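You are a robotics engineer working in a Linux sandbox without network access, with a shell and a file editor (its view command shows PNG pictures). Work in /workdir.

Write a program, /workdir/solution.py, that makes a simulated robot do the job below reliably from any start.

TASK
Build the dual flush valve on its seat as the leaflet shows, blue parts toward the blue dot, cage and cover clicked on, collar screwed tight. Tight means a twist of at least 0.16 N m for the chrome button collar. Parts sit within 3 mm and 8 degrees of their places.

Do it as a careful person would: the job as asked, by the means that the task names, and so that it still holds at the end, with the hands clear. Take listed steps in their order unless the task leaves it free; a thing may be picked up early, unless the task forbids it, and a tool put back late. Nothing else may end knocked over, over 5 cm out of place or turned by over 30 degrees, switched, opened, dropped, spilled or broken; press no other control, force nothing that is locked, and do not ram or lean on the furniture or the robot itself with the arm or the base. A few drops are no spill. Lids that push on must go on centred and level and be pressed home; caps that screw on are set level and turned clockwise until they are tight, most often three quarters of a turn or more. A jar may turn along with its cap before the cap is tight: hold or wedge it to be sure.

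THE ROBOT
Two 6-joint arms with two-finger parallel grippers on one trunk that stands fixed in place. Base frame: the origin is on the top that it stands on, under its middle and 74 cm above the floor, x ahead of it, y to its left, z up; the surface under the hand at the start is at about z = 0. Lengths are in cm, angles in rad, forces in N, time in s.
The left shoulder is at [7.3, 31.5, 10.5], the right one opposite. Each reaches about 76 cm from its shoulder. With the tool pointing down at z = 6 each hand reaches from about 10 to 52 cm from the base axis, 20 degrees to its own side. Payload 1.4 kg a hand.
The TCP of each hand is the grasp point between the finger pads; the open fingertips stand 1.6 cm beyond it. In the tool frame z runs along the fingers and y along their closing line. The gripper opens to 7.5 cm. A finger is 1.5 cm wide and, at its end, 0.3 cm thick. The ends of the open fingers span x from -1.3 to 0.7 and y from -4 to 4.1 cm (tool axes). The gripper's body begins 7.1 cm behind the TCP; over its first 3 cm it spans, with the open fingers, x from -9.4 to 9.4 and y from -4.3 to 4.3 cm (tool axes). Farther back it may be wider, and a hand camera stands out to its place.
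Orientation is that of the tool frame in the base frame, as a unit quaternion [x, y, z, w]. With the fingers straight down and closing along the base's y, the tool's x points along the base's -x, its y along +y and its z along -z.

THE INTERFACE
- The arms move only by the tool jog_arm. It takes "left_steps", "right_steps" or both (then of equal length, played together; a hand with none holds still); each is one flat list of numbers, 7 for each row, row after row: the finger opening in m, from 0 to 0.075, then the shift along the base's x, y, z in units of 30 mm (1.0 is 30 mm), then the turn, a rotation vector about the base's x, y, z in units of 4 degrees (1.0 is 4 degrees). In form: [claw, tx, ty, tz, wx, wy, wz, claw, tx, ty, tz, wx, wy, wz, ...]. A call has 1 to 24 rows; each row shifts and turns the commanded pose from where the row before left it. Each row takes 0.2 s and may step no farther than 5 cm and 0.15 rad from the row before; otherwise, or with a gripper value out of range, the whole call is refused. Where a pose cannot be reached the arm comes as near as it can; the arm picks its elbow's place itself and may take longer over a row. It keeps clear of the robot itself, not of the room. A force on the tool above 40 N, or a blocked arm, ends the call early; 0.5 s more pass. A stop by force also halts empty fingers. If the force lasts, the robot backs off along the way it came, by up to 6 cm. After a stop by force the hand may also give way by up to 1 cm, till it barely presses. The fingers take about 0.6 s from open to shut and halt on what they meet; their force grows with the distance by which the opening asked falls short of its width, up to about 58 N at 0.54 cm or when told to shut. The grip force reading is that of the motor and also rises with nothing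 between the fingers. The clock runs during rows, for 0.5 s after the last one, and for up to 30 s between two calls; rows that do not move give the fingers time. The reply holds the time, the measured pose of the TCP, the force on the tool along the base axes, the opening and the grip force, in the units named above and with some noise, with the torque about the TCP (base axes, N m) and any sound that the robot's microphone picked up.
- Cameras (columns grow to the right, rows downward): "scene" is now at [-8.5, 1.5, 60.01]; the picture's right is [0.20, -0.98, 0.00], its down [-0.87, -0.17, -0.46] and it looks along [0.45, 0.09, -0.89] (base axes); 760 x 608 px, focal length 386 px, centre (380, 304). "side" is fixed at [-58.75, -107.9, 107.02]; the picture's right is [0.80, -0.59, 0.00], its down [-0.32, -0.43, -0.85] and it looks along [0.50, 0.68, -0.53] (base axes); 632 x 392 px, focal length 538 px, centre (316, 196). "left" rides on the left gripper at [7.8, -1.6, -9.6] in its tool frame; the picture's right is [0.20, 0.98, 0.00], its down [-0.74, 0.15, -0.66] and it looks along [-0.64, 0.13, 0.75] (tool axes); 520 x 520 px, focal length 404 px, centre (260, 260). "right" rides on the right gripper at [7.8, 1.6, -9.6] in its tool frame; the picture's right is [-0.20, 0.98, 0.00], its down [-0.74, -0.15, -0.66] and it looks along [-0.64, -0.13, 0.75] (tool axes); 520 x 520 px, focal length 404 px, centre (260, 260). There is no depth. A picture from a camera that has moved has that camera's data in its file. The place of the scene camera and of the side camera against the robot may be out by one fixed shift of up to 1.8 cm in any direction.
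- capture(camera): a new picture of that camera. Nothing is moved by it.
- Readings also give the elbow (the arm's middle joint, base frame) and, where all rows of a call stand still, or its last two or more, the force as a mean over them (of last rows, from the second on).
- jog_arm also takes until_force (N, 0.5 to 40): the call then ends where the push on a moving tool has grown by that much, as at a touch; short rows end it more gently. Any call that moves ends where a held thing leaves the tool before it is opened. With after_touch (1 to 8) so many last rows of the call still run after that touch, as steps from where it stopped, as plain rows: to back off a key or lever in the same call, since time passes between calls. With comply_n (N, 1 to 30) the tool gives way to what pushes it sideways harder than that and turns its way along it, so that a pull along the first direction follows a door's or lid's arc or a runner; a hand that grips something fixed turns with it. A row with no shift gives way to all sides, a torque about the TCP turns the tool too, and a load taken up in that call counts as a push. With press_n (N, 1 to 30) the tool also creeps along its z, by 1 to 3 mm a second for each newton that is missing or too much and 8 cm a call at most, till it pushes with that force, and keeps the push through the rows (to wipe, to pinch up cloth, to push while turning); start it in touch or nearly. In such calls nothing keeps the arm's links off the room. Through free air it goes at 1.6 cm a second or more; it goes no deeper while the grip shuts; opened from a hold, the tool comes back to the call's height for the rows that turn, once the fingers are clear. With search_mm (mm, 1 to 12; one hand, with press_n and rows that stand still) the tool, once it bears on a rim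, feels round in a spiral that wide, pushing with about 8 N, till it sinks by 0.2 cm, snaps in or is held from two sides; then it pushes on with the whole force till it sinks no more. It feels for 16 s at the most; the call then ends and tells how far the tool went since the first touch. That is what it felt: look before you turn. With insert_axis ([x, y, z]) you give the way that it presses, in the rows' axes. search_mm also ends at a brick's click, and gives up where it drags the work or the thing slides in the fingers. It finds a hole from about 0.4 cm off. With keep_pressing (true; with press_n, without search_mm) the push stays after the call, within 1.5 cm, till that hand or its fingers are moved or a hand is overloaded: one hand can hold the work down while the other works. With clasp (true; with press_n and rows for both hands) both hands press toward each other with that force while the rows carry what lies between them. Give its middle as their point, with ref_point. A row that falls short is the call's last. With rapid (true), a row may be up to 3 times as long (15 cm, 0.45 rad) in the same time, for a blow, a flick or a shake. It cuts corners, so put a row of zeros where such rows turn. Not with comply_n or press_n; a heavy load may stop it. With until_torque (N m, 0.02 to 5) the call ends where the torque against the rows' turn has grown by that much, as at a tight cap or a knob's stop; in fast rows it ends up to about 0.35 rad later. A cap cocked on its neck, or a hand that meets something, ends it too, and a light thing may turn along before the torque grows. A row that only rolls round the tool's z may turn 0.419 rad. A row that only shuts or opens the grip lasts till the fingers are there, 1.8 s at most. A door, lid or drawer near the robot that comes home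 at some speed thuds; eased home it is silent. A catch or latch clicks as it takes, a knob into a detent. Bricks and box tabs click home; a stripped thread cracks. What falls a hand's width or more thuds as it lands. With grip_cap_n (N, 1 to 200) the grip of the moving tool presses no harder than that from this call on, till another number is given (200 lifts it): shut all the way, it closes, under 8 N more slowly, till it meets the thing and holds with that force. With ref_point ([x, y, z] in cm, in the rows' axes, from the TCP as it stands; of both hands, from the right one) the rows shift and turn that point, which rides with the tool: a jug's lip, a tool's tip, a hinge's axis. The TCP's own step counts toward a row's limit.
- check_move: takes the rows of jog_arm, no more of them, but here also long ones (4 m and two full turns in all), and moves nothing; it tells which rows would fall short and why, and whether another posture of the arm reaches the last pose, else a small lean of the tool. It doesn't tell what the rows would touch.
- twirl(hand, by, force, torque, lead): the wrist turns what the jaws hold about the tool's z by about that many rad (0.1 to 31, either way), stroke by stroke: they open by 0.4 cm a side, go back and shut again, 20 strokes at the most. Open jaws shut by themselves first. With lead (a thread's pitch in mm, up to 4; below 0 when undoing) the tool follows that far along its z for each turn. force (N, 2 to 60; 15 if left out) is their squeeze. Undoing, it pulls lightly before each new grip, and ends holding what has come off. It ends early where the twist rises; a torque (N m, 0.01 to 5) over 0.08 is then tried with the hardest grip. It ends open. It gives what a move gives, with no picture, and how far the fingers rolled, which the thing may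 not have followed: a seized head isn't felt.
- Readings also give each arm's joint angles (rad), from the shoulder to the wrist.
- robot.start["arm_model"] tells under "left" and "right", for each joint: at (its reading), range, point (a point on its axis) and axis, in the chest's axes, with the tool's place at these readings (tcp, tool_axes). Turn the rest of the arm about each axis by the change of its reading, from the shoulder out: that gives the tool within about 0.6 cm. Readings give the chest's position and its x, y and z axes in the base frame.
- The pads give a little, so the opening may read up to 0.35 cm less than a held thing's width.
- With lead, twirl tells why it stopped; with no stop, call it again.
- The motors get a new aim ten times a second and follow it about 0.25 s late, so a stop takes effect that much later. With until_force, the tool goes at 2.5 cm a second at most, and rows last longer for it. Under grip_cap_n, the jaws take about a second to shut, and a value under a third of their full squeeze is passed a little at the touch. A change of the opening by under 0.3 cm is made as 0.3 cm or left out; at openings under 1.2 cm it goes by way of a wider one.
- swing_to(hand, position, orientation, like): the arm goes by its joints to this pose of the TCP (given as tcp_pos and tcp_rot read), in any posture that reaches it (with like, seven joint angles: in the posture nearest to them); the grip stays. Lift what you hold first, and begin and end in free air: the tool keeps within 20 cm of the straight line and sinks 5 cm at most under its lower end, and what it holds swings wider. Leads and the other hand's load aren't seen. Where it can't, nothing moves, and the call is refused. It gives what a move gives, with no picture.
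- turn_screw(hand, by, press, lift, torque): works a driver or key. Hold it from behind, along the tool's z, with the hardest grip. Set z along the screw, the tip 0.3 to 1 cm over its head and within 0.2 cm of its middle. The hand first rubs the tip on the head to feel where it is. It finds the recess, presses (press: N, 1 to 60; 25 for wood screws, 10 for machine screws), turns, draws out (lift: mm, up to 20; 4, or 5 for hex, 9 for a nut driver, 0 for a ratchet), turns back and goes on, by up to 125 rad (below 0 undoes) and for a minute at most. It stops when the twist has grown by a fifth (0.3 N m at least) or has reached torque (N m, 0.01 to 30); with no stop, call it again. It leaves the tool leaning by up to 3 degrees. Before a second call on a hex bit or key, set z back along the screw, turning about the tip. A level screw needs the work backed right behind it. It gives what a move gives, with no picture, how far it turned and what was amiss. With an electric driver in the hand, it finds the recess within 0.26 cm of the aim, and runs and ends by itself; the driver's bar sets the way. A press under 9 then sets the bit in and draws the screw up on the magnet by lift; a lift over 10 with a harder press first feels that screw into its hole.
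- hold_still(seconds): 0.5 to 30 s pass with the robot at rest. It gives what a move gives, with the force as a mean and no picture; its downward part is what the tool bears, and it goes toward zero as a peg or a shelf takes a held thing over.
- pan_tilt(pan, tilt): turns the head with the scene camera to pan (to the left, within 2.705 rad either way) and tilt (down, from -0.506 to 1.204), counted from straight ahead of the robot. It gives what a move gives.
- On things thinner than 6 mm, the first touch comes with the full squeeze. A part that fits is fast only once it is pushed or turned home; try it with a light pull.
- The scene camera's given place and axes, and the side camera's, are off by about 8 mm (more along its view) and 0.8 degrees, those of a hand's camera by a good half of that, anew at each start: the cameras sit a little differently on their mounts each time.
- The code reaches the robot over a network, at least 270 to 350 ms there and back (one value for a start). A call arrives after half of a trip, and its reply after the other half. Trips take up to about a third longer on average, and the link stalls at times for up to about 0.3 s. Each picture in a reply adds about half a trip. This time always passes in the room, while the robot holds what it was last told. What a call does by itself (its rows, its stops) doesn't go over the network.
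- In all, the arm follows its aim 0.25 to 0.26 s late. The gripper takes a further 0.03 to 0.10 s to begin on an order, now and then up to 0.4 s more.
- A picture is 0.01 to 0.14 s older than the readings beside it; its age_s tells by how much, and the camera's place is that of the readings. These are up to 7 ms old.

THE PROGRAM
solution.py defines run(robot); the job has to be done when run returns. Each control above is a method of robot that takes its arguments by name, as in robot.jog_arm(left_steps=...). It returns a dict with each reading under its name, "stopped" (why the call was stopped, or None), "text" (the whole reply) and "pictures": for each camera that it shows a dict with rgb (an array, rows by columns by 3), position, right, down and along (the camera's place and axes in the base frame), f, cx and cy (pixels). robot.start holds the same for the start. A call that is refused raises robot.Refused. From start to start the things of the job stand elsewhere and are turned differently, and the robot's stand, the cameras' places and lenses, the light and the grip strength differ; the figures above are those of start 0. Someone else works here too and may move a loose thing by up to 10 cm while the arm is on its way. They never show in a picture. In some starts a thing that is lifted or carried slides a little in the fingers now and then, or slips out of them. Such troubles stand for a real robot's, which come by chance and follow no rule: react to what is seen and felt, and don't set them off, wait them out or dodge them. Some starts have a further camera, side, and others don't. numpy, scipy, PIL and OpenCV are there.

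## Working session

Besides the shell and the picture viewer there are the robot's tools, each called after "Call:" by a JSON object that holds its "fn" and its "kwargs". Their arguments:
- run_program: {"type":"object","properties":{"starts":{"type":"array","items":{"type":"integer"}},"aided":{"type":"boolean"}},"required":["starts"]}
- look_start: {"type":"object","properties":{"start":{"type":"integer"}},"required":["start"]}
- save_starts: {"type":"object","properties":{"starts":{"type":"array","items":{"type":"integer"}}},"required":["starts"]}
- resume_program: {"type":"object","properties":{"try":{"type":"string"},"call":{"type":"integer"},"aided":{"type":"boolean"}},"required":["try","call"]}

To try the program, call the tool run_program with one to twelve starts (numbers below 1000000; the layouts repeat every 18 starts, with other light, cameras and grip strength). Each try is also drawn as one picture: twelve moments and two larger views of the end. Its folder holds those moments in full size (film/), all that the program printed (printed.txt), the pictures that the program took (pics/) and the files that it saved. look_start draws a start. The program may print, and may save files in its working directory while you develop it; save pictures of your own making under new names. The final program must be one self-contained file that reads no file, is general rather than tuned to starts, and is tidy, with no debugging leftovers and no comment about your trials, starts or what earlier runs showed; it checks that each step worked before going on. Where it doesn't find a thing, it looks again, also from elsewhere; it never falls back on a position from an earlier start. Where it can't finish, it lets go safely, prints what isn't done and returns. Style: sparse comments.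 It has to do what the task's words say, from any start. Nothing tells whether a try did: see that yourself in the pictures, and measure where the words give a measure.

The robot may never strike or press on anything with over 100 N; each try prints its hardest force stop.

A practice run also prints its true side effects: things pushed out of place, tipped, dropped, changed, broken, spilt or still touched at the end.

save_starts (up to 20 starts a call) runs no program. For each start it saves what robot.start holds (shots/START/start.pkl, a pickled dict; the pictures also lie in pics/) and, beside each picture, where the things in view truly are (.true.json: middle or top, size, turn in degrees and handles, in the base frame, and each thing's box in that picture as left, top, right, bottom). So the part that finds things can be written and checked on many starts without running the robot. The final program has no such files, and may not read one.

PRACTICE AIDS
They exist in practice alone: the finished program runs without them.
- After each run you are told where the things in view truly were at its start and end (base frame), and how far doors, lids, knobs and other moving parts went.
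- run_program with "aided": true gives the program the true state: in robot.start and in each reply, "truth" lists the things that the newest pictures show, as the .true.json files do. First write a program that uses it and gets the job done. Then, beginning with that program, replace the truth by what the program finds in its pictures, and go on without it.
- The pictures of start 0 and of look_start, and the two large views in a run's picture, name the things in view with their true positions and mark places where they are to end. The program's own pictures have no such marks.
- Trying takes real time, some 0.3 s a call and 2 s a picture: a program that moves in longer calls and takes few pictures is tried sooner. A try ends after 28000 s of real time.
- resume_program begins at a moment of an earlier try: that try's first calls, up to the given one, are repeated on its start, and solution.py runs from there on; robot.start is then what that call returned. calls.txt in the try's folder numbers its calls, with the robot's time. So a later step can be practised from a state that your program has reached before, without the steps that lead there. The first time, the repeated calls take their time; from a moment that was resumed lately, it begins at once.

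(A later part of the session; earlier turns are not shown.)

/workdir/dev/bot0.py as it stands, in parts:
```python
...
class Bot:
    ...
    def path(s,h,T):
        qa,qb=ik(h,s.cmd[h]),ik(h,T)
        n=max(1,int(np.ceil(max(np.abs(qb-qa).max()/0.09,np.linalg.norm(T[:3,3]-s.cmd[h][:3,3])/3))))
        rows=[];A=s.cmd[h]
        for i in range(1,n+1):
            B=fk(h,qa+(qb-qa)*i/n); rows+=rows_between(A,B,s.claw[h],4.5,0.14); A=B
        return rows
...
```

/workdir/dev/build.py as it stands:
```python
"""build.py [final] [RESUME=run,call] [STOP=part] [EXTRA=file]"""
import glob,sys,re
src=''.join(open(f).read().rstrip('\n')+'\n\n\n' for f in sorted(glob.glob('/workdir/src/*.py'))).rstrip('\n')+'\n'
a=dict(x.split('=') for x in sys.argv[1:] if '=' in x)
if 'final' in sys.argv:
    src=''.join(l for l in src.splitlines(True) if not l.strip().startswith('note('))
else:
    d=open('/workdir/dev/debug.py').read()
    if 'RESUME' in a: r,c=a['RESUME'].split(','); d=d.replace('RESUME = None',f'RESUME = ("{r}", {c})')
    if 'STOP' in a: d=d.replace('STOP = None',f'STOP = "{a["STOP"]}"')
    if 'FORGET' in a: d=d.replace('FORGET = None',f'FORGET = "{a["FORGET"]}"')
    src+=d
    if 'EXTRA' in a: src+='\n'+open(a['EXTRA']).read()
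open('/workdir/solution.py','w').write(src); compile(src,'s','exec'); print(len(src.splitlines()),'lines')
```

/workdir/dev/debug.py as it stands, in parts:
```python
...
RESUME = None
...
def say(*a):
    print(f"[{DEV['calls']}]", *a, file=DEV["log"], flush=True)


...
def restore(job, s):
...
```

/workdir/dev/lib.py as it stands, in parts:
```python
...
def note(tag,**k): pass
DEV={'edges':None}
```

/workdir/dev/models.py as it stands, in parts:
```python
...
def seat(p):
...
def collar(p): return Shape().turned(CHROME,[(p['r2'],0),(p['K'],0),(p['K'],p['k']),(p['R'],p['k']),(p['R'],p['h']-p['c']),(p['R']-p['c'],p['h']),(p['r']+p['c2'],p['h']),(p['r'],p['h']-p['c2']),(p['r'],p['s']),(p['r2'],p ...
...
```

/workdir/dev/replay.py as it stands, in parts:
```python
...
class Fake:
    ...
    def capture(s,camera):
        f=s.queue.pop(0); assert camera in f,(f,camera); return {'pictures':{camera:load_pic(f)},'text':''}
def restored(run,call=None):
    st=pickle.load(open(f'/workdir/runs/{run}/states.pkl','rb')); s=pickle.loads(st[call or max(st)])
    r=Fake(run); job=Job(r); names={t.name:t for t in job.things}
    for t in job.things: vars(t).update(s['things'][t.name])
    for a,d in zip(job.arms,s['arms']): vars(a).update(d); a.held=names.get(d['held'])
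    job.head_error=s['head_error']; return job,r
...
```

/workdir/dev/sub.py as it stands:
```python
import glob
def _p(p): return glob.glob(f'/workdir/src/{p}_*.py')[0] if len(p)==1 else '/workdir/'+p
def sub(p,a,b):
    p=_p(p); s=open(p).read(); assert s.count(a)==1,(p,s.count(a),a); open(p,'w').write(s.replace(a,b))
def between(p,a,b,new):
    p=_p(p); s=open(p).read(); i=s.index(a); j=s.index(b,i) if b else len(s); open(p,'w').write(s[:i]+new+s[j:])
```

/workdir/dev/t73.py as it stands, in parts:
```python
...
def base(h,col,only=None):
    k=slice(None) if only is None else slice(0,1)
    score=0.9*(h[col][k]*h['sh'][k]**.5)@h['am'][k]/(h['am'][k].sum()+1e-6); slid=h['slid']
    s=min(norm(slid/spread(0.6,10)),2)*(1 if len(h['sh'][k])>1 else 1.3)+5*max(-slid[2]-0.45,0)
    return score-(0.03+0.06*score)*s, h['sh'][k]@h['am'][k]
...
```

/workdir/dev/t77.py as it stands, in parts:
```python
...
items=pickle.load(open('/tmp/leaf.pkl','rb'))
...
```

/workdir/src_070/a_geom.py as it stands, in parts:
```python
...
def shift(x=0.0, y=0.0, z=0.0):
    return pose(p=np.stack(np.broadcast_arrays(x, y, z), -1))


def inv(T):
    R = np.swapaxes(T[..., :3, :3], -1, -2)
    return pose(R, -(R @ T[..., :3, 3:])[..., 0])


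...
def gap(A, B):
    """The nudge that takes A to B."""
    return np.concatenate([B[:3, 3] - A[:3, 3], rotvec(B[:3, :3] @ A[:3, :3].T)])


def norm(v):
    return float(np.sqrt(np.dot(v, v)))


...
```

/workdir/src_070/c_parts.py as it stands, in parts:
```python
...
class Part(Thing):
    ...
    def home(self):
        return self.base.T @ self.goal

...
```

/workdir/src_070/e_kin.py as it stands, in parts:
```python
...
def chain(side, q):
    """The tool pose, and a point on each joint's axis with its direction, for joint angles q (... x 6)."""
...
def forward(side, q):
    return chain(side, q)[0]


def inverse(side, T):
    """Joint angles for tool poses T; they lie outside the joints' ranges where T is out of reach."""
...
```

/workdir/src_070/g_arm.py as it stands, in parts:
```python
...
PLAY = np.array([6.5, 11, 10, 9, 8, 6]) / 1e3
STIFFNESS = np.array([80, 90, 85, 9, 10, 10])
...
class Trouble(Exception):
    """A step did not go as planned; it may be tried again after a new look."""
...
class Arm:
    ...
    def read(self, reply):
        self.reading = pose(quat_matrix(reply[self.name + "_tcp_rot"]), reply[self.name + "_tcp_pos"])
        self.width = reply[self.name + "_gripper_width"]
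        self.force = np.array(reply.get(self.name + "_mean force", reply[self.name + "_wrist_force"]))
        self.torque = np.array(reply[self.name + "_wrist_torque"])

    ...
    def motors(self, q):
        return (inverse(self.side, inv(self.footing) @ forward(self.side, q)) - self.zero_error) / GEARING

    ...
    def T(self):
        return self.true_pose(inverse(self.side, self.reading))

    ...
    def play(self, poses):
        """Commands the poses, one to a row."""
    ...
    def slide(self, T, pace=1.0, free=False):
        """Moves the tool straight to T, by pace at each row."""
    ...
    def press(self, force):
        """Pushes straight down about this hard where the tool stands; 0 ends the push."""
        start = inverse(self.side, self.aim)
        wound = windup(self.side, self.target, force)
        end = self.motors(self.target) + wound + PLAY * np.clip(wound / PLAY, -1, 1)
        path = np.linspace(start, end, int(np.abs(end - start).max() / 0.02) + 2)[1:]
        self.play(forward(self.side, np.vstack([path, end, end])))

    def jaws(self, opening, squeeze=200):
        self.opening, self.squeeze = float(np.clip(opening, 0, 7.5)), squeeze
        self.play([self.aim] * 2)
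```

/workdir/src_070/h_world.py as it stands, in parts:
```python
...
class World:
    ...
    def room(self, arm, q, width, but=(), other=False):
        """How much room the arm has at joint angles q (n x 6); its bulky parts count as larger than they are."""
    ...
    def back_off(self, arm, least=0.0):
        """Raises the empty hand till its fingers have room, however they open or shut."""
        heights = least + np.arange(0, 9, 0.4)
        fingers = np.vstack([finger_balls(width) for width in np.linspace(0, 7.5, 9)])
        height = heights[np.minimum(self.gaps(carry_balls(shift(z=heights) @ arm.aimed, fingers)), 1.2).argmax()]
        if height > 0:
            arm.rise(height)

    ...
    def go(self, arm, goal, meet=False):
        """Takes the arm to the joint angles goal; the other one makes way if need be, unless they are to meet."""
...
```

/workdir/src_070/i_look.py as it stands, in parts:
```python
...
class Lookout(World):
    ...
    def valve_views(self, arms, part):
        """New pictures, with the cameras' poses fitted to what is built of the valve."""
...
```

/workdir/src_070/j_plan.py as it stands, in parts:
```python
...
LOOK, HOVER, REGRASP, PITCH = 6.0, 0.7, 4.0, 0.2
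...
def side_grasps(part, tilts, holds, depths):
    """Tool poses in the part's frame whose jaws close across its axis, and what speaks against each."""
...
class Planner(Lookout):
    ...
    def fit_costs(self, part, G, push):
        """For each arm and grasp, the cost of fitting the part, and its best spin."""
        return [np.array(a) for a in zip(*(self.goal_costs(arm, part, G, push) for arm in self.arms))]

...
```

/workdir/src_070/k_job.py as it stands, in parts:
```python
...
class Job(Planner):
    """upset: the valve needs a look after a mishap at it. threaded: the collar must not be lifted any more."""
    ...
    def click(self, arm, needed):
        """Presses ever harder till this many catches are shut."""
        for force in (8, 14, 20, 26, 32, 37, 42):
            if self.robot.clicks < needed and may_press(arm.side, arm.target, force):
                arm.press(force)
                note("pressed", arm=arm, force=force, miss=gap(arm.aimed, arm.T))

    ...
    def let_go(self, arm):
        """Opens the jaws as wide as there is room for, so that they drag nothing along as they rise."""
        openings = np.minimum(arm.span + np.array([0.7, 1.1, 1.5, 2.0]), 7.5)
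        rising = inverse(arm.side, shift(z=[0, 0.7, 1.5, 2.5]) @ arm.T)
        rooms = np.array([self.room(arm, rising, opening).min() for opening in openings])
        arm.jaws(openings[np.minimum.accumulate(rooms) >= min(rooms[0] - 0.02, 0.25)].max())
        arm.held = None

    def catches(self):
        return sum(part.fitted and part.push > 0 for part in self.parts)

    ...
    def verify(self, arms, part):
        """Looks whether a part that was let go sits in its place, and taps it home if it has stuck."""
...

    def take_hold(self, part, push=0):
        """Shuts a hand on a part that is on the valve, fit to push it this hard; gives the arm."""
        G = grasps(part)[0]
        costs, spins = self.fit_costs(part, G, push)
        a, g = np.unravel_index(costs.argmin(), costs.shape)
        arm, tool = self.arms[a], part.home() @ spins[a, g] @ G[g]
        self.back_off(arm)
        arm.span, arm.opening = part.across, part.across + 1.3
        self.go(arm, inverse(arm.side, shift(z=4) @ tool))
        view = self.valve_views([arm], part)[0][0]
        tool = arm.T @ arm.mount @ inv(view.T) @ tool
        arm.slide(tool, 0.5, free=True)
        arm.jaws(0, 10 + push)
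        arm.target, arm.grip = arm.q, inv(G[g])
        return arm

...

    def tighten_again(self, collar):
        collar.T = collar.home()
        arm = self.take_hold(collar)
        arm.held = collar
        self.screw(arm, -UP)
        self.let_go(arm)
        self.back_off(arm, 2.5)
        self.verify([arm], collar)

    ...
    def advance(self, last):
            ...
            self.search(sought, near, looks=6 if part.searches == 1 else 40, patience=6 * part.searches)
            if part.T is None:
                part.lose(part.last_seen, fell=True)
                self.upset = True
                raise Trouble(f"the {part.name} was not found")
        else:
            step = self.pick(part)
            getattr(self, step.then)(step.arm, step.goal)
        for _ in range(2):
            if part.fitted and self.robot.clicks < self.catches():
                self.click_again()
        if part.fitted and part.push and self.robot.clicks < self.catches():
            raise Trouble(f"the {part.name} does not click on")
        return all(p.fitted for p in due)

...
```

```bash
cd /workdir && sed -n 1,366p src/i_look.py | grep -n "def " ; awk '/def valve_views/,/def sight_held/' src/i_look.py; awk '/^class Lookout/,/def head_view/' src/i_look.py | head -40
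```

```text
12:    def __init__(self, robot):
23:    def built(self, *but):
26:    def head_view(self, pan):
44:    def hand_view(self, arm):
50:    def viewpoints(self, arm, point, distances, tilts, above=80):
62:    def close_view(self, spot):
72:    def views_around(self, near):
85:    def candidates(self, view, thing, bodies, near=None):
94:    def at_stand(self, T):
97:    def search(self, things, near, looks=40, sure=0.55, patience=6):
112:    def may_lie(self, thing, spot, sought):
120:    def assign(self, things, found):
133:    def survey(self):
150:    def calibrate(self):
168:        def model(x):
177:        def misfit(x):
210:    def inspect(self, view, part):
227:        def same_way(T):
246:    def watch(self, worker, point, sweep, unlike=()):
268:    def surround(self, point):
279:    def valve_views(self, arms, part):
299:    def fit_held(self, arm, views, slips=SLIPS):
320:    def sight_held(self, arm, watchers, slips=SLIPS):
333:    def sight_placed(self, arms, part):
351:    def sight_stray(self, arms, part):
    def valve_views(self, arms, part):
        """New pictures, with the cameras' poses fitted to what is built of the valve."""
        views = [self.hand_view(arm) for arm in arms]
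        built, bodies = self.built(part), self.standing(part) + [part] * (part.T is not None)
        ties = [Tie(view, spread(0.3, 0.4)) for view in views]
        for view, tie in zip(views, ties):
            given, found = view.T, []
            for landmark in [None, part.base, self.seat, built[-1]]:
                view.T = given
                if landmark:
                    believed, seen = outline_shift(view, landmark, bodies, 35)
                    view.T = pose(p=(believed - seen) * norm(landmark.middle() - given[:3, 3])) @ given
                edges = fit([(view, thing) for thing in built], bodies, [view], [tie], (8, 4))
                found.append((support_of(edges), view.T))
                if found[-1][0] > 0.4:
                    break
            view.T = max(found, key=lambda m: m[0] + 0.08 * (m is found[0]))[1]
            note("valve view", scores=[round(m[0], 2) for m in found], moved=gap(given, view.T))
        return views, ties, built, bodies

    def fit_held(self, arm, views, slips=SLIPS):
        """Finds how the arm holds its part, which may have slid or swivelled in the fingers."""
        part, tool, found = arm.held, views[0].T @ inv(arm.mount), []
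        middle, bodies = shift(*part.shape.middle), self.standing()
        for slip in slips:
            grip = slip @ arm.grip
            edges = lock_on(views, part.shape, tool @ grip, bodies, IN_HAND, 16, inv(grip))
            score, T = score_of(edges, bodies), edges[0].body.T
            slid = gap(arm.grip @ middle, inv(tool) @ T @ middle)
            surprise = min(norm(slid / spread(0.6, 10)), 2) * (1 if len(views) > 1 else 1.3)
            surprise += 5 * max(-slid[2] - 0.45, 0)
            found.append((score - (0.03 + 0.06 * score) * surprise, sum(np.prod(e.support()) for e in edges), T))
            if found[0][0] > min(0.95 * arm.match, 0.62):
                break
        # Poses that hide most of the part score well too easily, so the amount of edge borne out counts for more.
        score, _, part.T = max(found, key=lambda m: m[0] * m[1] ** 2)
        note("slips", part=part, first=found[0][0], best=score, moved=gap(arm.grip, inv(tool) @ part.T))
        if max(m[0] for m in found) < 0.17:
            raise Trouble(f"the {part.name} is not to be seen in the fingers")
        arm.grip, arm.match = inv(tool) @ part.T, score

    def sight_held(self, arm, watchers, slips=SLIPS):
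class Lookout(World):
    """Finds things with the head's camera and measures them with the hands' cameras."""

    def __init__(self, robot):
        self.leaflet = Thing("leaflet", leaflet_shape(), WHITE, 1)
        self.seat = Thing("seat", seat_shape(), WOOD, 1)
        self.stand = Thing("rod stand", stand_shape(), WOOD, 2)
        self.parts = valve_parts(self.seat)
        self.rods = [part for part in self.parts if part.name.endswith("rod")]
        self.loose = [self.stand, Thing("nest", nest_shape(), WOOD, 4)] + self.parts
        super().__init__(robot, [self.leaflet, self.seat] + self.loose)
        self.first_view = View(robot.start["pictures"]["scene"])
        self.head_error, self.sights = None, []

    def built(self, *but):
        return [self.seat] + [part for part in self.parts if part.fitted and not part.twin and part not in but]

    def head_view(self, pan):
```

```bash
cd /workdir/dev && cat > e27.py <<'E'
from sub import *
between('k','    def take_hold(','    def tighten_again(','''    def take_hold(self, part, height, push=0):
        """Shuts a hand on a part that is on the valve, at this height and fit to push this hard; gives the arm."""
        G = side_grasps(part, np.arange(-30, 40, 5), [height], [0.4])[0]
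        costs, spins = self.fit_costs(part, G, push)
        if costs.min() == np.inf:
            raise Trouble(f"the {part.name} cannot be taken on the valve")
        a, g = np.unravel_index(costs.argmin(), costs.shape)
        arm, tool = self.arms[a], part.home() @ spins[a, g] @ G[g]
        self.back_off(arm)
        arm.span, arm.opening = part.across, part.across + 1.3
        self.go(arm, inverse(arm.side, shift(z=part.clear + HOVER) @ tool))
        view = self.valve_views([arm], part)[0][0]
        tool = arm.T @ arm.mount @ inv(view.T) @ tool
        arm.slide(shift(z=part.clear) @ tool, 0.5, free=True)
        arm.slide(tool, 0.5, free=True)
        arm.jaws(0, 10 + push)
        arm.target, arm.grip = arm.q, inv(G[g])
        return arm

    def click_again(self, part):
        """Takes the cage, or the cover by its rim on top of the cage, stands it upright if it leans, and presses it."""
        cage = part.base if part.base.base is self.seat else part
        arm = self.take_hold(cage, cage.holds[0] if part is cage else part.goal[2, 3] + 0.5, part.push)
        upright = cage.home() @ inv(arm.grip)
        note("held again", arm=arm, part=part, miss=gap(upright, arm.T))
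        if norm(gap(arm.T, upright)[:2]) > 0.4:
            arm.slide(upright, 0.2)
        self.click(arm, self.robot.clicks + 1)
        arm.press(0)
        self.let_go(arm)
        self.back_off(arm, cage.clear)

''')
sub('k','cage = part.base if part.base.base is self.seat else part','cage = part if part.base is self.seat else part.base')
sub('k','arm = self.take_hold(collar)','arm = self.take_hold(collar, collar.holds[0])')
sub('k','''        for _ in range(2):
            if part.fitted and self.robot.clicks < self.catches():
                self.click_again()
''','''        for pushed in 2 * [p for p in due[::-1] if p.push and p.fitted]:
            if part.fitted and self.robot.clicks < self.catches():
                self.click_again(pushed)
''')
E
python3 e27.py && cd .. && cat dev/replay.py | head -60; python3 - <<'E'
import pickle
l=pickle.load(open('/workdir/runs/072_start146/looks.pkl','rb')); print([k for k in l if 440<k[0]<470])
E
```

```text
"""Offline: restore a job state and serve stored pictures."""
exec(open('/workdir/dev/lib.py').read())
from PIL import Image
def load_pic(path):
    d=json.load(open(path[:-4]+'.json')); d['rgb']=np.array(Image.open(path).convert('RGB')); return d
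class Fake:
    class Refused(Exception): pass
    def __init__(s,run): s.run=run; s.start=pickle.load(open(f'/workdir/runs/{run}/start.pkl','rb')); s.queue=[]
    def capture(s,camera):
        f=s.queue.pop(0); assert camera in f,(f,camera); return {'pictures':{camera:load_pic(f)},'text':''}
def restored(run,call=None):
    st=pickle.load(open(f'/workdir/runs/{run}/states.pkl','rb')); s=pickle.loads(st[call or max(st)])
    r=Fake(run); job=Job(r); names={t.name:t for t in job.things}
    for t in job.things: vars(t).update(s['things'][t.name])
    for a,d in zip(job.arms,s['arms']): vars(a).update(d); a.held=names.get(d['held'])
    job.head_error=s['head_error']; return job,r
def pic_of(run,call):
    caps=[int(l.split()[0]) for l in open(f'/workdir/runs/{run}/calls.txt') if 'capture' in l]
    fs=sorted((f for f in glob.glob(f'/workdir/runs/{run}/pics/*.png') if not os.path.basename(f).startswith('000_')),key=lambda f:int(os.path.basename(f).split('_')[0]))
    return fs[len(fs)-len(caps)+caps.index(call)]
def looks_of(run,kind=None):
    L=pickle.load(open(f'/workdir/runs/{run}/looks.pkl','rb')); return [(c,k) for c,k in sorted(L) if kind is None or k in kind],L
_jobs={}
def at_look(run,key,L):
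    s,args=pickle.loads(L[key])
    if run not in _jobs: r=Fake(run); _jobs[run]=Job(r),r
    job,r=_jobs[run]; names={t.name:t for t in job.things}|{a.name:a for a in job.arms}
    for t in job.things: vars(t).update(s['things'][t.name])
    for a,d in zip(job.arms,s['arms']):
        vars(a).update(d); a.held=names.get(d['held'])
        if d.get('bias') is not None: a.biases=[d['bias']]
    job.head_error=s['head_error']
    args=[[names.get(y) for y in x] if isinstance(x,list) else names.get(x,x) if isinstance(x,str) else x for x in args]
    r.queue=[]
    for c in (key[0]+1,key[0]+2):
        try: r.queue.append(pic_of(run,c))
        except ValueError: break
    return job,args
def views_at(run,job,calls):
    """Views of these capture calls, with the arms where the jogs left them."""
    jogs=pickle.load(open(f'/workdir/runs/{run}/jogs.pkl','rb')); r=_jobs[run][1]; r.pan_tilt=lambda **k:{'text':''}
    for c in calls:
        last=[j for j in jogs if j[0]<c][-1]
        for a in job.arms: a.read(last[2])
        f=pic_of(run,c); r.queue=[f]
        yield c,(job.head_view(0) if 'scene' in f else job.hand_view([a for a in job.arms if a.name in f][0]))
[(460, 'sight_placed'), (461, 'plan'), (463, 'inspect')]
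```

```bash
cd /workdir && cat > dev/t82.py <<'E'
exec(open('/workdir/dev/replay.py').read())
seen=set()
for d in sorted(glob.glob('/workdir/runs/0[67][09]_*'))[::-1]:
    run=os.path.basename(d); lay=int(run.split('start')[1])%18
    if lay in seen: continue
    try: job,r=restored(run)
    except Exception as e: continue
    if sum(p.fitted for p in job.parts)<10: continue
    seen.add(lay)
    last=job.parts[-1]; last.T=last.home(); last.fitted=True
    cage=job.parts[2]; out=[]
    for h in (7.8,9.3):
        G=side_grasps(cage,np.arange(-30,40,5),[h],[0.4])[0]
        costs,spins=job.fit_costs(cage,G,38)
        a,g=np.unravel_index(costs.argmin(),costs.shape)
        arm,tool=job.arms[a],cage.home()@spins[a,g]@G[g]
        arm.opening=6.9; arm.held=None
        q=inverse(arm.side,shift(z=np.linspace(0,8.8,12))@tool)
        out.append(f"{costs.min():.1f} {arm.name} n={np.isfinite(costs).sum()} room {job.room(arm,q,6.9).min():.2f} y-axis {tool[:2,1].round(1)} lean {np.degrees(np.arccos(-tool[2,2])):.0f}")
    print(lay,job.seat.T[:2,3].round(),out)
E
python3 dev/t82.py
cat > dev/x_reclick.py <<'E'


def dev_survey(self):
    if DEV["calls"]:
        return True
    DEV["calls"] = RESUME[1]
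    s, args = pickle.loads(pickle.load(open(f"/workdir/runs/072_start146/looks.pkl", "rb"))[460, "sight_placed"])
    restore(self, s)
    for arm in self.arms:
        arm.read(NOW[0])
        arm.aim, arm.target = arm.reading, arm.q
    self.robot.clicks = 1
    arm, collar = self.arms[1], self.parts[8]
    self.back_off(arm, 2.5)
    self.verify([arm], collar)
    self.upset = False
    return True


NOW = []
inner_run = run
Job.survey = dev_survey


def run(robot):
    NOW.append(robot.start)
    inner_run(robot)
E
python3 dev/build.py RESUME=072_start146,459 EXTRA=dev/x_reclick.py
```

```text
17 [35. 21.] ['3.5 left n=1 room 0.31 y-axis [-1.  -0.2] lean 30', '1.1 left n=9 room 0.57 y-axis [0.7 0.7] lean 25']
16 [32. -9.] ['2.0 right n=2 room 0.24 y-axis [-1.  0.] lean 35', '1.0 right n=6 room 0.34 y-axis [-0.7  0.7] lean 25']
15 [28.  7.] ['3.1 left n=2 room 0.36 y-axis [-1.   0.3] lean 25', '0.9 left n=15 room 0.51 y-axis [0.7 0.7] lean 25']
14 [34. 11.] ['2.8 left n=2 room 0.44 y-axis [-1.  0.] lean 25', '0.9 left n=11 room 0.50 y-axis [0.7 0.7] lean 25']
13 [35.  2.] ['inf left n=0 room 0.34 y-axis [-1. -0.] lean 30', '1.0 left n=5 room 0.54 y-axis [0.7 0.7] lean 25']
12 [33.  2.] ['2.6 left n=1 room 0.17 y-axis [ 1.  -0.2] lean 35', '0.9 left n=9 room 0.57 y-axis [0.7 0.7] lean 25']
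11 [ 35. -28.] ['2.0 right n=1 room 0.13 y-axis [0.7 0.7] lean 35', '1.3 right n=11 room 0.32 y-axis [-0.5  0.9] lean 30']
10 [34.  2.] ['inf left n=0 room 0.35 y-axis [-1. -0.] lean 30', '0.9 left n=6 room 0.55 y-axis [0.7 0.7] lean 25']
9 [33. -7.] ['2.1 right n=1 room 0.28 y-axis [-1.  -0.1] lean 35', '1.0 right n=6 room 0.37 y-axis [-0.7  0.7] lean 25']
8 [34. 12.] ['1.4 left n=3 room 0.24 y-axis [0.7 0.7] lean 15', '0.9 left n=10 room 0.54 y-axis [0.7 0.7] lean 25']
7 [34.  2.] ['inf left n=0 room 0.38 y-axis [-1. -0.] lean 30', '1.1 left n=8 room 0.51 y-axis [0.7 0.7] lean 25']
3 [33. -9.] ['2.0 right n=1 room 0.25 y-axis [-1.  0.] lean 35', '1.1 right n=6 room 0.34 y-axis [-0.7  0.7] lean 25']
6 [33. 22.] ['1.9 left n=2 room 0.15 y-axis [0.9 0.5] lean 35', '1.2 left n=9 room 0.52 y-axis [0.7 0.7] lean 25']
5 [28.  7.] ['1.2 left n=4 room 0.23 y-axis [0.7 0.7] lean 15', '0.7 left n=10 room 0.55 y-axis [0.7 0.7] lean 25']
4 [28.  7.] ['1.2 left n=3 room 0.23 y-axis [0.7 0.7] lean 15', '0.8 left n=11 room 0.55 y-axis [0.7 0.7] lean 25']
2 [34. -2.] ['1.8 right n=2 room 0.29 y-axis [-1. -0.] lean 35', '1.2 right n=8 room 0.24 y-axis [-0.5  0.9] lean 25']
1 [34. -8.] ['2.1 right n=1 room 0.31 y-axis [-1. -0.] lean 35', '1.1 right n=6 room 0.25 y-axis [-0.5  0.9] lean 25']
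0 [29. 18.] ['1.9 left n=2 room 0.15 y-axis [0.9 0.5] lean 35', '0.9 left n=11 room 0.54 y-axis [0.7 0.7] lean 25']
2935 lines
```

Call:
{"fn": "resume_program", "kwargs": {"try": "runs/071_start146", "call": 459}}

```text
start 146: the program ran to its end; ended at 1471 s after 113 calls; force stops 0; side effects: none; picture: runs/078_start146/film.png
truly, at the start (base frame, cm): red valve washer middle [21.7, -11.9, 0.5], turned -60.0 degrees; grey lift tube middle [40.4, 26.6, 3.9], turned 131.0 degrees; blue float middle [34.4, 18.3, 2.1], turned -161.0 degrees; green float middle [47.6, -25.3, 1.3], turned -23.0 degrees; blue dotted button middle [25.2, 11.6, 1.1], turned 111.0 degrees; green dotted button middle [47.7, -9.5, 1.1], turned -178.0 degrees; valve cage middle [20.4, -43.2, 3.1], turned 108.0 degrees; grey valve cover middle [44.8, 13.5, 1.2], turned 109.0 degrees; chrome button collar middle [36.2, -19.9, 1.7], turned 6.0 degrees; valve leaflet middle [61.8, -4.5, 13.3], turned -91.0 degrees
truly, at the end (base frame, cm): red valve washer middle [33.3, -3.3, 2.9], turned -61.0 degrees; grey lift tube middle [33.3, -3.2, 6.7], turned 87.0 degrees; blue float middle [33.3, 1.8, 7.5], turned 137.0 degrees; green float middle [33.4, -8.2, 6.7], turned 55.0 degrees; blue dotted button middle [33.2, -2.1, 15.8], turned 89.0 degrees; green dotted button middle [33.3, -4.3, 15.8], turned -94.0 degrees; valve cage middle [33.3, -3.2, 7.6], turned -90.0 degrees; grey valve cover middle [33.3, -3.2, 12.4], turned 90.0 degrees; chrome button collar middle [33.3, -3.2, 13.8], turned 49.0 degrees
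The valve is built.
```

```bash
cd /workdir && head -20 runs/078_start146/log.txt | cut -c1-200; sed -n 1,114p src/e_kin.py | grep -n "def finger_balls" -A14
```

```text
[461] placed collar own 0.54/263 base 0.55/94
[461]   result collar [-0.1 -0.2 0.3mm 1.4 0.2 0.0deg]
[466]   held again {} [-0.4 -0.9 -0.1mm -0.3 0.7 -0.2deg] F [-0.27  0.21  1.61] M [-0.05  0.01  0.03] w 5.48
[467]   pressed {'force': 8} [0.2 -1.2 -1.2mm -0.3 0.1 -0.0deg] F [-0.4   0.43 10.31] M [-0.01 -0.05 -0.02] w 5.48
[468]   pressed {'force': 14} [-0.3 -2.0 -2.0mm -0.6 0.4 0.1deg] F [-0.08  0.39 14.87] M [-0.02 -0.09 -0.03] w 5.48
[469]   pressed {'force': 20} [-2.0 -4.0 -4.2mm -1.0 0.6 0.1deg] F [ 0.08  0.39 20.45] M [ 0.06 -0.12  0.02] w 5.48
[470]    REPLY None ['heard: snap']
[470]   pressed {'force': 26} [-2.5 -4.7 -9.4mm -1.7 1.3 0.1deg] F [-0.44  1.88 23.42] M [-0.06 -0.42 -0.07] w 5.48
[473] ===== blue button 24s
[473] plan blue button right cost 1.0+1.5 tilt 30 tcp z 3.20 at [25.71 11.35  0.  ]  []
[475] inspect blue button score 0.73 edges 0.88 93 moved [-3.1 0.5 1.1mm -0.2 -0.2 -0.1deg] z 0.11
[479]   reach {'crept': array([-0.06, -0.01, -0.19])} [-1.6 0.5 -0.4mm 0.1 -0.1 0.0deg] F [ 0.7 -0.1  0.6] M [-0.02 -0.01  0.  ] w 4.16
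[480]   gripped {}  F [-0.15 -0.72  0.46] M [-0.02  0.02  0.01] w 1.88
[486] held blue button own 0.44/51 0.70/23 base 0.75/90 0.55/56 grip [0.2 0.0 -0.2mm 0.2 0.4 0.7deg] local [0.7 -2.3 0.4mm 0.1 -0.4 -0.2deg]
[486]   hover blue button [0.4 7.1 22.8mm 0.5 0.8 -2.1deg]
[487]   settle {'q': array([7.8, 4.7, 2.6, 5.3, 1.5, 4.2])} [-3.0 0.9 -2.7mm -0.5 0.4 0.2deg] F [2.1 0.6 0.8] M [-0.01  0.04  0.03] w 1.88
[488]   settle {'q': array([ -0.3,   6.4, -15.5,  15. ,  -6.6,  -3.9])} [-1.2 0.1 1.1mm -0.2 0.5 0.3deg] F [1.8 1.  1.1] M [-0.03  0.    0.04] w 1.88
[489]   settle {'q': array([  1.1,   7.6, -10.9,  11.8,   4.5,   0.2])} [-0.0 -0.7 0.0mm -0.5 0.1 -0.0deg] F [1.4 1.4 1.4] M [-0.02  0.04  0.03] w 1.88
[490]   settle {'q': array([  1.9, -10.2,  19.3, -10.9,   0.4,  -2.9])} [-1.3 -0.9 -1.4mm -0.0 -0.1 0.2deg] F [1.2 0.7 0. ] M [-0.02  0.06  0.02] w 1.88
[491]   settle {'q': array([-2.7, -5.6, -6.7,  4.5, -1.8, -4.3])} [0.4 -1.0 3.7mm 0.3 -0.2 0.1deg] F [1.  1.2 1.1] M [-0.02  0.05  0.02] w 1.88
104:def finger_balls(width):
105-    """Balls that fill both fingers, in tool axes."""
106-    rows = []
107-    for z, far, back in ((1.57, -0.45, 0.3), (1.05, -1.05, 0.41), (0.4, -1.55, 0.52), (-0.3, -2.25, 0.64),
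108-                         (-1.1, -3.0, 0.8), (-2.1, -3.9, 1.2), (-3.3, -4.95, 1.7), (-4.6, -7.6, 2.25)):
109-        r = back / 2
110-        n = int((0.72 - far - back) / (0.35 + r)) + 2
111-        rows += [beads((0.72 - r, s * (width / 2 + r), z), (far + r, s * (width / 2 + r), z), r, n) for s in (-1, 1)]
112-    return np.vstack(rows)
113-
114-
```

```bash
cd /workdir && sed -i 's/for h in (7.8,9.3)/for h in (8.4,)/; s/np.arange(-30,40,5)/np.arange(-30,50,2.5)/' dev/t82.py && python3 dev/t82.py; sed -i 's/job.fit_costs(cage,G,38)/job.fit_costs(cage,G,34)/' dev/t82.py && python3 dev/t82.py
```

```text
17 [35. 21.] ['1.4 left n=12 room 0.14 y-axis [0.7 0.7] lean 30']
16 [32. -9.] ['1.0 right n=7 room 0.25 y-axis [-0.7  0.7] lean 28']
15 [28.  7.] ['1.2 left n=5 room 0.33 y-axis [0.7 0.7] lean 28']
14 [34. 11.] ['1.3 left n=11 room 0.28 y-axis [0.9 0.5] lean 28']
13 [35.  2.] ['inf left n=0 room 0.33 y-axis [-1. -0.] lean 30']
12 [33.  2.] ['1.8 right n=3 room 0.21 y-axis [-1. -0.] lean 28']
11 [ 35. -28.] ['1.5 right n=15 room 0.27 y-axis [-0.7  0.7] lean 25']
10 [34.  2.] ['1.1 left n=2 room 0.41 y-axis [0.7 0.7] lean 25']
9 [33. -7.] ['1.0 right n=6 room 0.24 y-axis [-0.7  0.7] lean 28']
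8 [34. 12.] ['1.0 left n=12 room 0.43 y-axis [0.7 0.7] lean 25']
7 [34.  2.] ['2.0 right n=2 room 0.21 y-axis [-1. -0.] lean 28']
3 [33. -9.] ['1.0 right n=5 room 0.21 y-axis [-0.7  0.7] lean 28']
6 [33. 22.] ['1.4 left n=14 room 0.12 y-axis [0.7 0.7] lean 30']
5 [28.  7.] ['1.0 left n=14 room 0.43 y-axis [0.7 0.7] lean 25']
4 [28.  7.] ['1.0 left n=11 room 0.43 y-axis [0.7 0.7] lean 25']
2 [34. -2.] ['1.3 left n=11 room 0.44 y-axis [0.7 0.7] lean 25']
1 [34. -8.] ['1.0 right n=6 room 0.21 y-axis [-0.7  0.7] lean 28']
0 [29. 18.] ['1.1 left n=12 room 0.40 y-axis [0.7 0.7] lean 25']
17 [35. 21.] ['1.4 left n=16 room 0.14 y-axis [0.7 0.7] lean 30']
16 [32. -9.] ['1.0 right n=9 room 0.25 y-axis [-0.7  0.7] lean 28']
15 [28.  7.] ['1.1 right n=14 room 0.27 y-axis [-0.7  0.7] lean 28']
14 [34. 11.] ['1.3 left n=15 room 0.28 y-axis [0.9 0.5] lean 28']
13 [35.  2.] ['1.1 right n=9 room 0.27 y-axis [-0.7  0.7] lean 28']
12 [33.  2.] ['0.9 right n=15 room 0.24 y-axis [-0.7  0.7] lean 28']
11 [ 35. -28.] ['1.5 right n=18 room 0.27 y-axis [-0.7  0.7] lean 25']
10 [34.  2.] ['1.1 right n=13 room 0.24 y-axis [-0.7  0.7] lean 28']
9 [33. -7.] ['1.0 right n=10 room 0.24 y-axis [-0.7  0.7] lean 28']
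8 [34. 12.] ['1.0 left n=15 room 0.43 y-axis [0.7 0.7] lean 25']
7 [34.  2.] ['1.0 right n=12 room 0.25 y-axis [-0.7  0.7] lean 28']
3 [33. -9.] ['1.0 right n=8 room 0.21 y-axis [-0.7  0.7] lean 28']
6 [33. 22.] ['1.4 left n=18 room 0.12 y-axis [0.7 0.7] lean 30']
5 [28.  7.] ['1.0 left n=23 room 0.43 y-axis [0.7 0.7] lean 25']
4 [28.  7.] ['1.0 left n=20 room 0.43 y-axis [0.7 0.7] lean 25']
2 [34. -2.] ['1.1 left n=17 room 0.32 y-axis [0.7 0.7] lean 28']
1 [34. -8.] ['1.0 right n=10 room 0.21 y-axis [-0.7  0.7] lean 28']
0 [29. 18.] ['1.1 left n=14 room 0.40 y-axis [0.7 0.7] lean 25']
```

```bash
cd /workdir/dev && cat > e28.py <<'E'
from sub import *
sub('k','''        G = side_grasps(part, np.arange(-30, 40, 5), [height], [0.4])[0]
        costs, spins = self.fit_costs(part, G, push)
        if costs.min() == np.inf:
            raise Trouble(f"the {part.name} cannot be taken on the valve")
''','''        G = side_grasps(part, np.arange(-30, 50, 2.5), [height], [0.4])[0]
        for force in (push, 0.86 * push):
            costs, spins = self.fit_costs(part, G, force)
            if costs.min() < np.inf:
                break
        else:
            raise Trouble(f"the {part.name} cannot be taken on the valve")
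''')
sub('k','''        """Takes the cage, or the cover by its rim on top of the cage, stands it upright if it leans, and presses it."""
        cage = part if part.base is self.seat else part.base
        arm = self.take_hold(cage, cage.holds[0] if part is cage else part.goal[2, 3] + 0.5, part.push)
''','''        """Takes the cage by its top or the cover by its rim, stands the valve upright if it leans, and presses."""
        cage, height = (part, 8.4) if part.name == "cage" else (part.base, 9.3)
        arm = self.take_hold(cage, height, part.push)
''')
E
python3 e28.py; cd ..; cat dev/x_reclick.py > dev/x_pop.py; cat >> dev/x_pop.py <<'E'


real_advance, POPS = Job.advance, [(5, 0), (0, 5), (-4, -3)]


def advance(self, last):
    done = real_advance(self, last)
    if done and POPS and last.name in ("collar", "blue button", "green button"):
        side = np.array(POPS.pop(0))
        collar = self.parts[8]
        arm = self.take_hold(collar, 2.4, 20)
        q0 = arm.q
        for k in (0.6, 0.8, 1.0, 1.2, 1.5, 1.8, 2.2):
            T, points, axes = chain(arm.side, q0)
            wound = np.cross(axes, T[:3, 3] - points) @ np.r_[k * side, 0] / 100 / STIFFNESS
            end = arm.motors(q0) + wound + PLAY * np.clip(wound / PLAY, -1, 1)
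            arm.play(forward(arm.side, np.array([end, end, end])))
            note("shove", arm=arm, k=k, miss=gap(arm.aimed, arm.T))
            if self.robot.clicks < 2:
                break
        arm.jaws(7.0)
        arm.press(0)
        self.back_off(arm, 3)
        self.robot.capture(camera="scene")
        say({n: (t["centre"], t["tilt"]) for n, t in DEV["truth"].items() if "cage" in n or "cover" in n})
        done = real_advance(self, last)
        self.robot.capture(camera="scene")
        say(self.robot.clicks, {n: (t["centre"], t["tilt"]) for n, t in DEV["truth"].items() if "cage" in n or "cover" in n})
    return done


Job.advance = advance
E
python3 dev/build.py RESUME=072_start146,459 EXTRA=dev/x_pop.py
```

```text
2970 lines
```

Call:
{"fn": "resume_program", "kwargs": {"try": "runs/071_start146", "call": 459, "aided": true}}

```text
start 146: the program ran to its end; ended at 1854 s after 291 calls; force stops 0; side effects: none; picture: runs/079_start146/film.png
truly, at the start (base frame, cm): red valve washer middle [21.7, -11.9, 0.5], turned -60.0 degrees; grey lift tube middle [40.4, 26.6, 3.9], turned 131.0 degrees; blue float middle [34.4, 18.3, 2.1], turned -161.0 degrees; green float middle [47.6, -25.3, 1.3], turned -23.0 degrees; blue dotted button middle [25.2, 11.6, 1.1], turned 111.0 degrees; green dotted button middle [47.7, -9.5, 1.1], turned -178.0 degrees; valve cage middle [20.4, -43.2, 3.1], turned 108.0 degrees; grey valve cover middle [44.8, 13.5, 1.2], turned 109.0 degrees; chrome button collar middle [36.2, -19.9, 1.7], turned 6.0 degrees; valve leaflet middle [61.8, -4.5, 13.3], turned -91.0 degrees
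truly, at the end (base frame, cm): red valve washer middle [33.3, -3.1, 2.9], turned -60.0 degrees; grey lift tube middle [33.3, -3.1, 6.7], turned 90.0 degrees; blue float middle [33.3, 1.8, 7.5], turned 138.0 degrees; green float middle [33.2, -8.3, 6.7], turned 58.0 degrees; blue dotted button middle [33.3, -2.2, 15.8], turned 88.0 degrees; green dotted button middle [33.3, -4.3, 15.8], turned -92.0 degrees; valve cage middle [33.3, -3.3, 7.6], turned -90.0 degrees; grey valve cover middle [33.3, -3.3, 12.4], turned 90.0 degrees; chrome button collar middle [33.3, -3.3, 13.8], turned 49.0 degrees
The valve is built, but a catch may be open.
```

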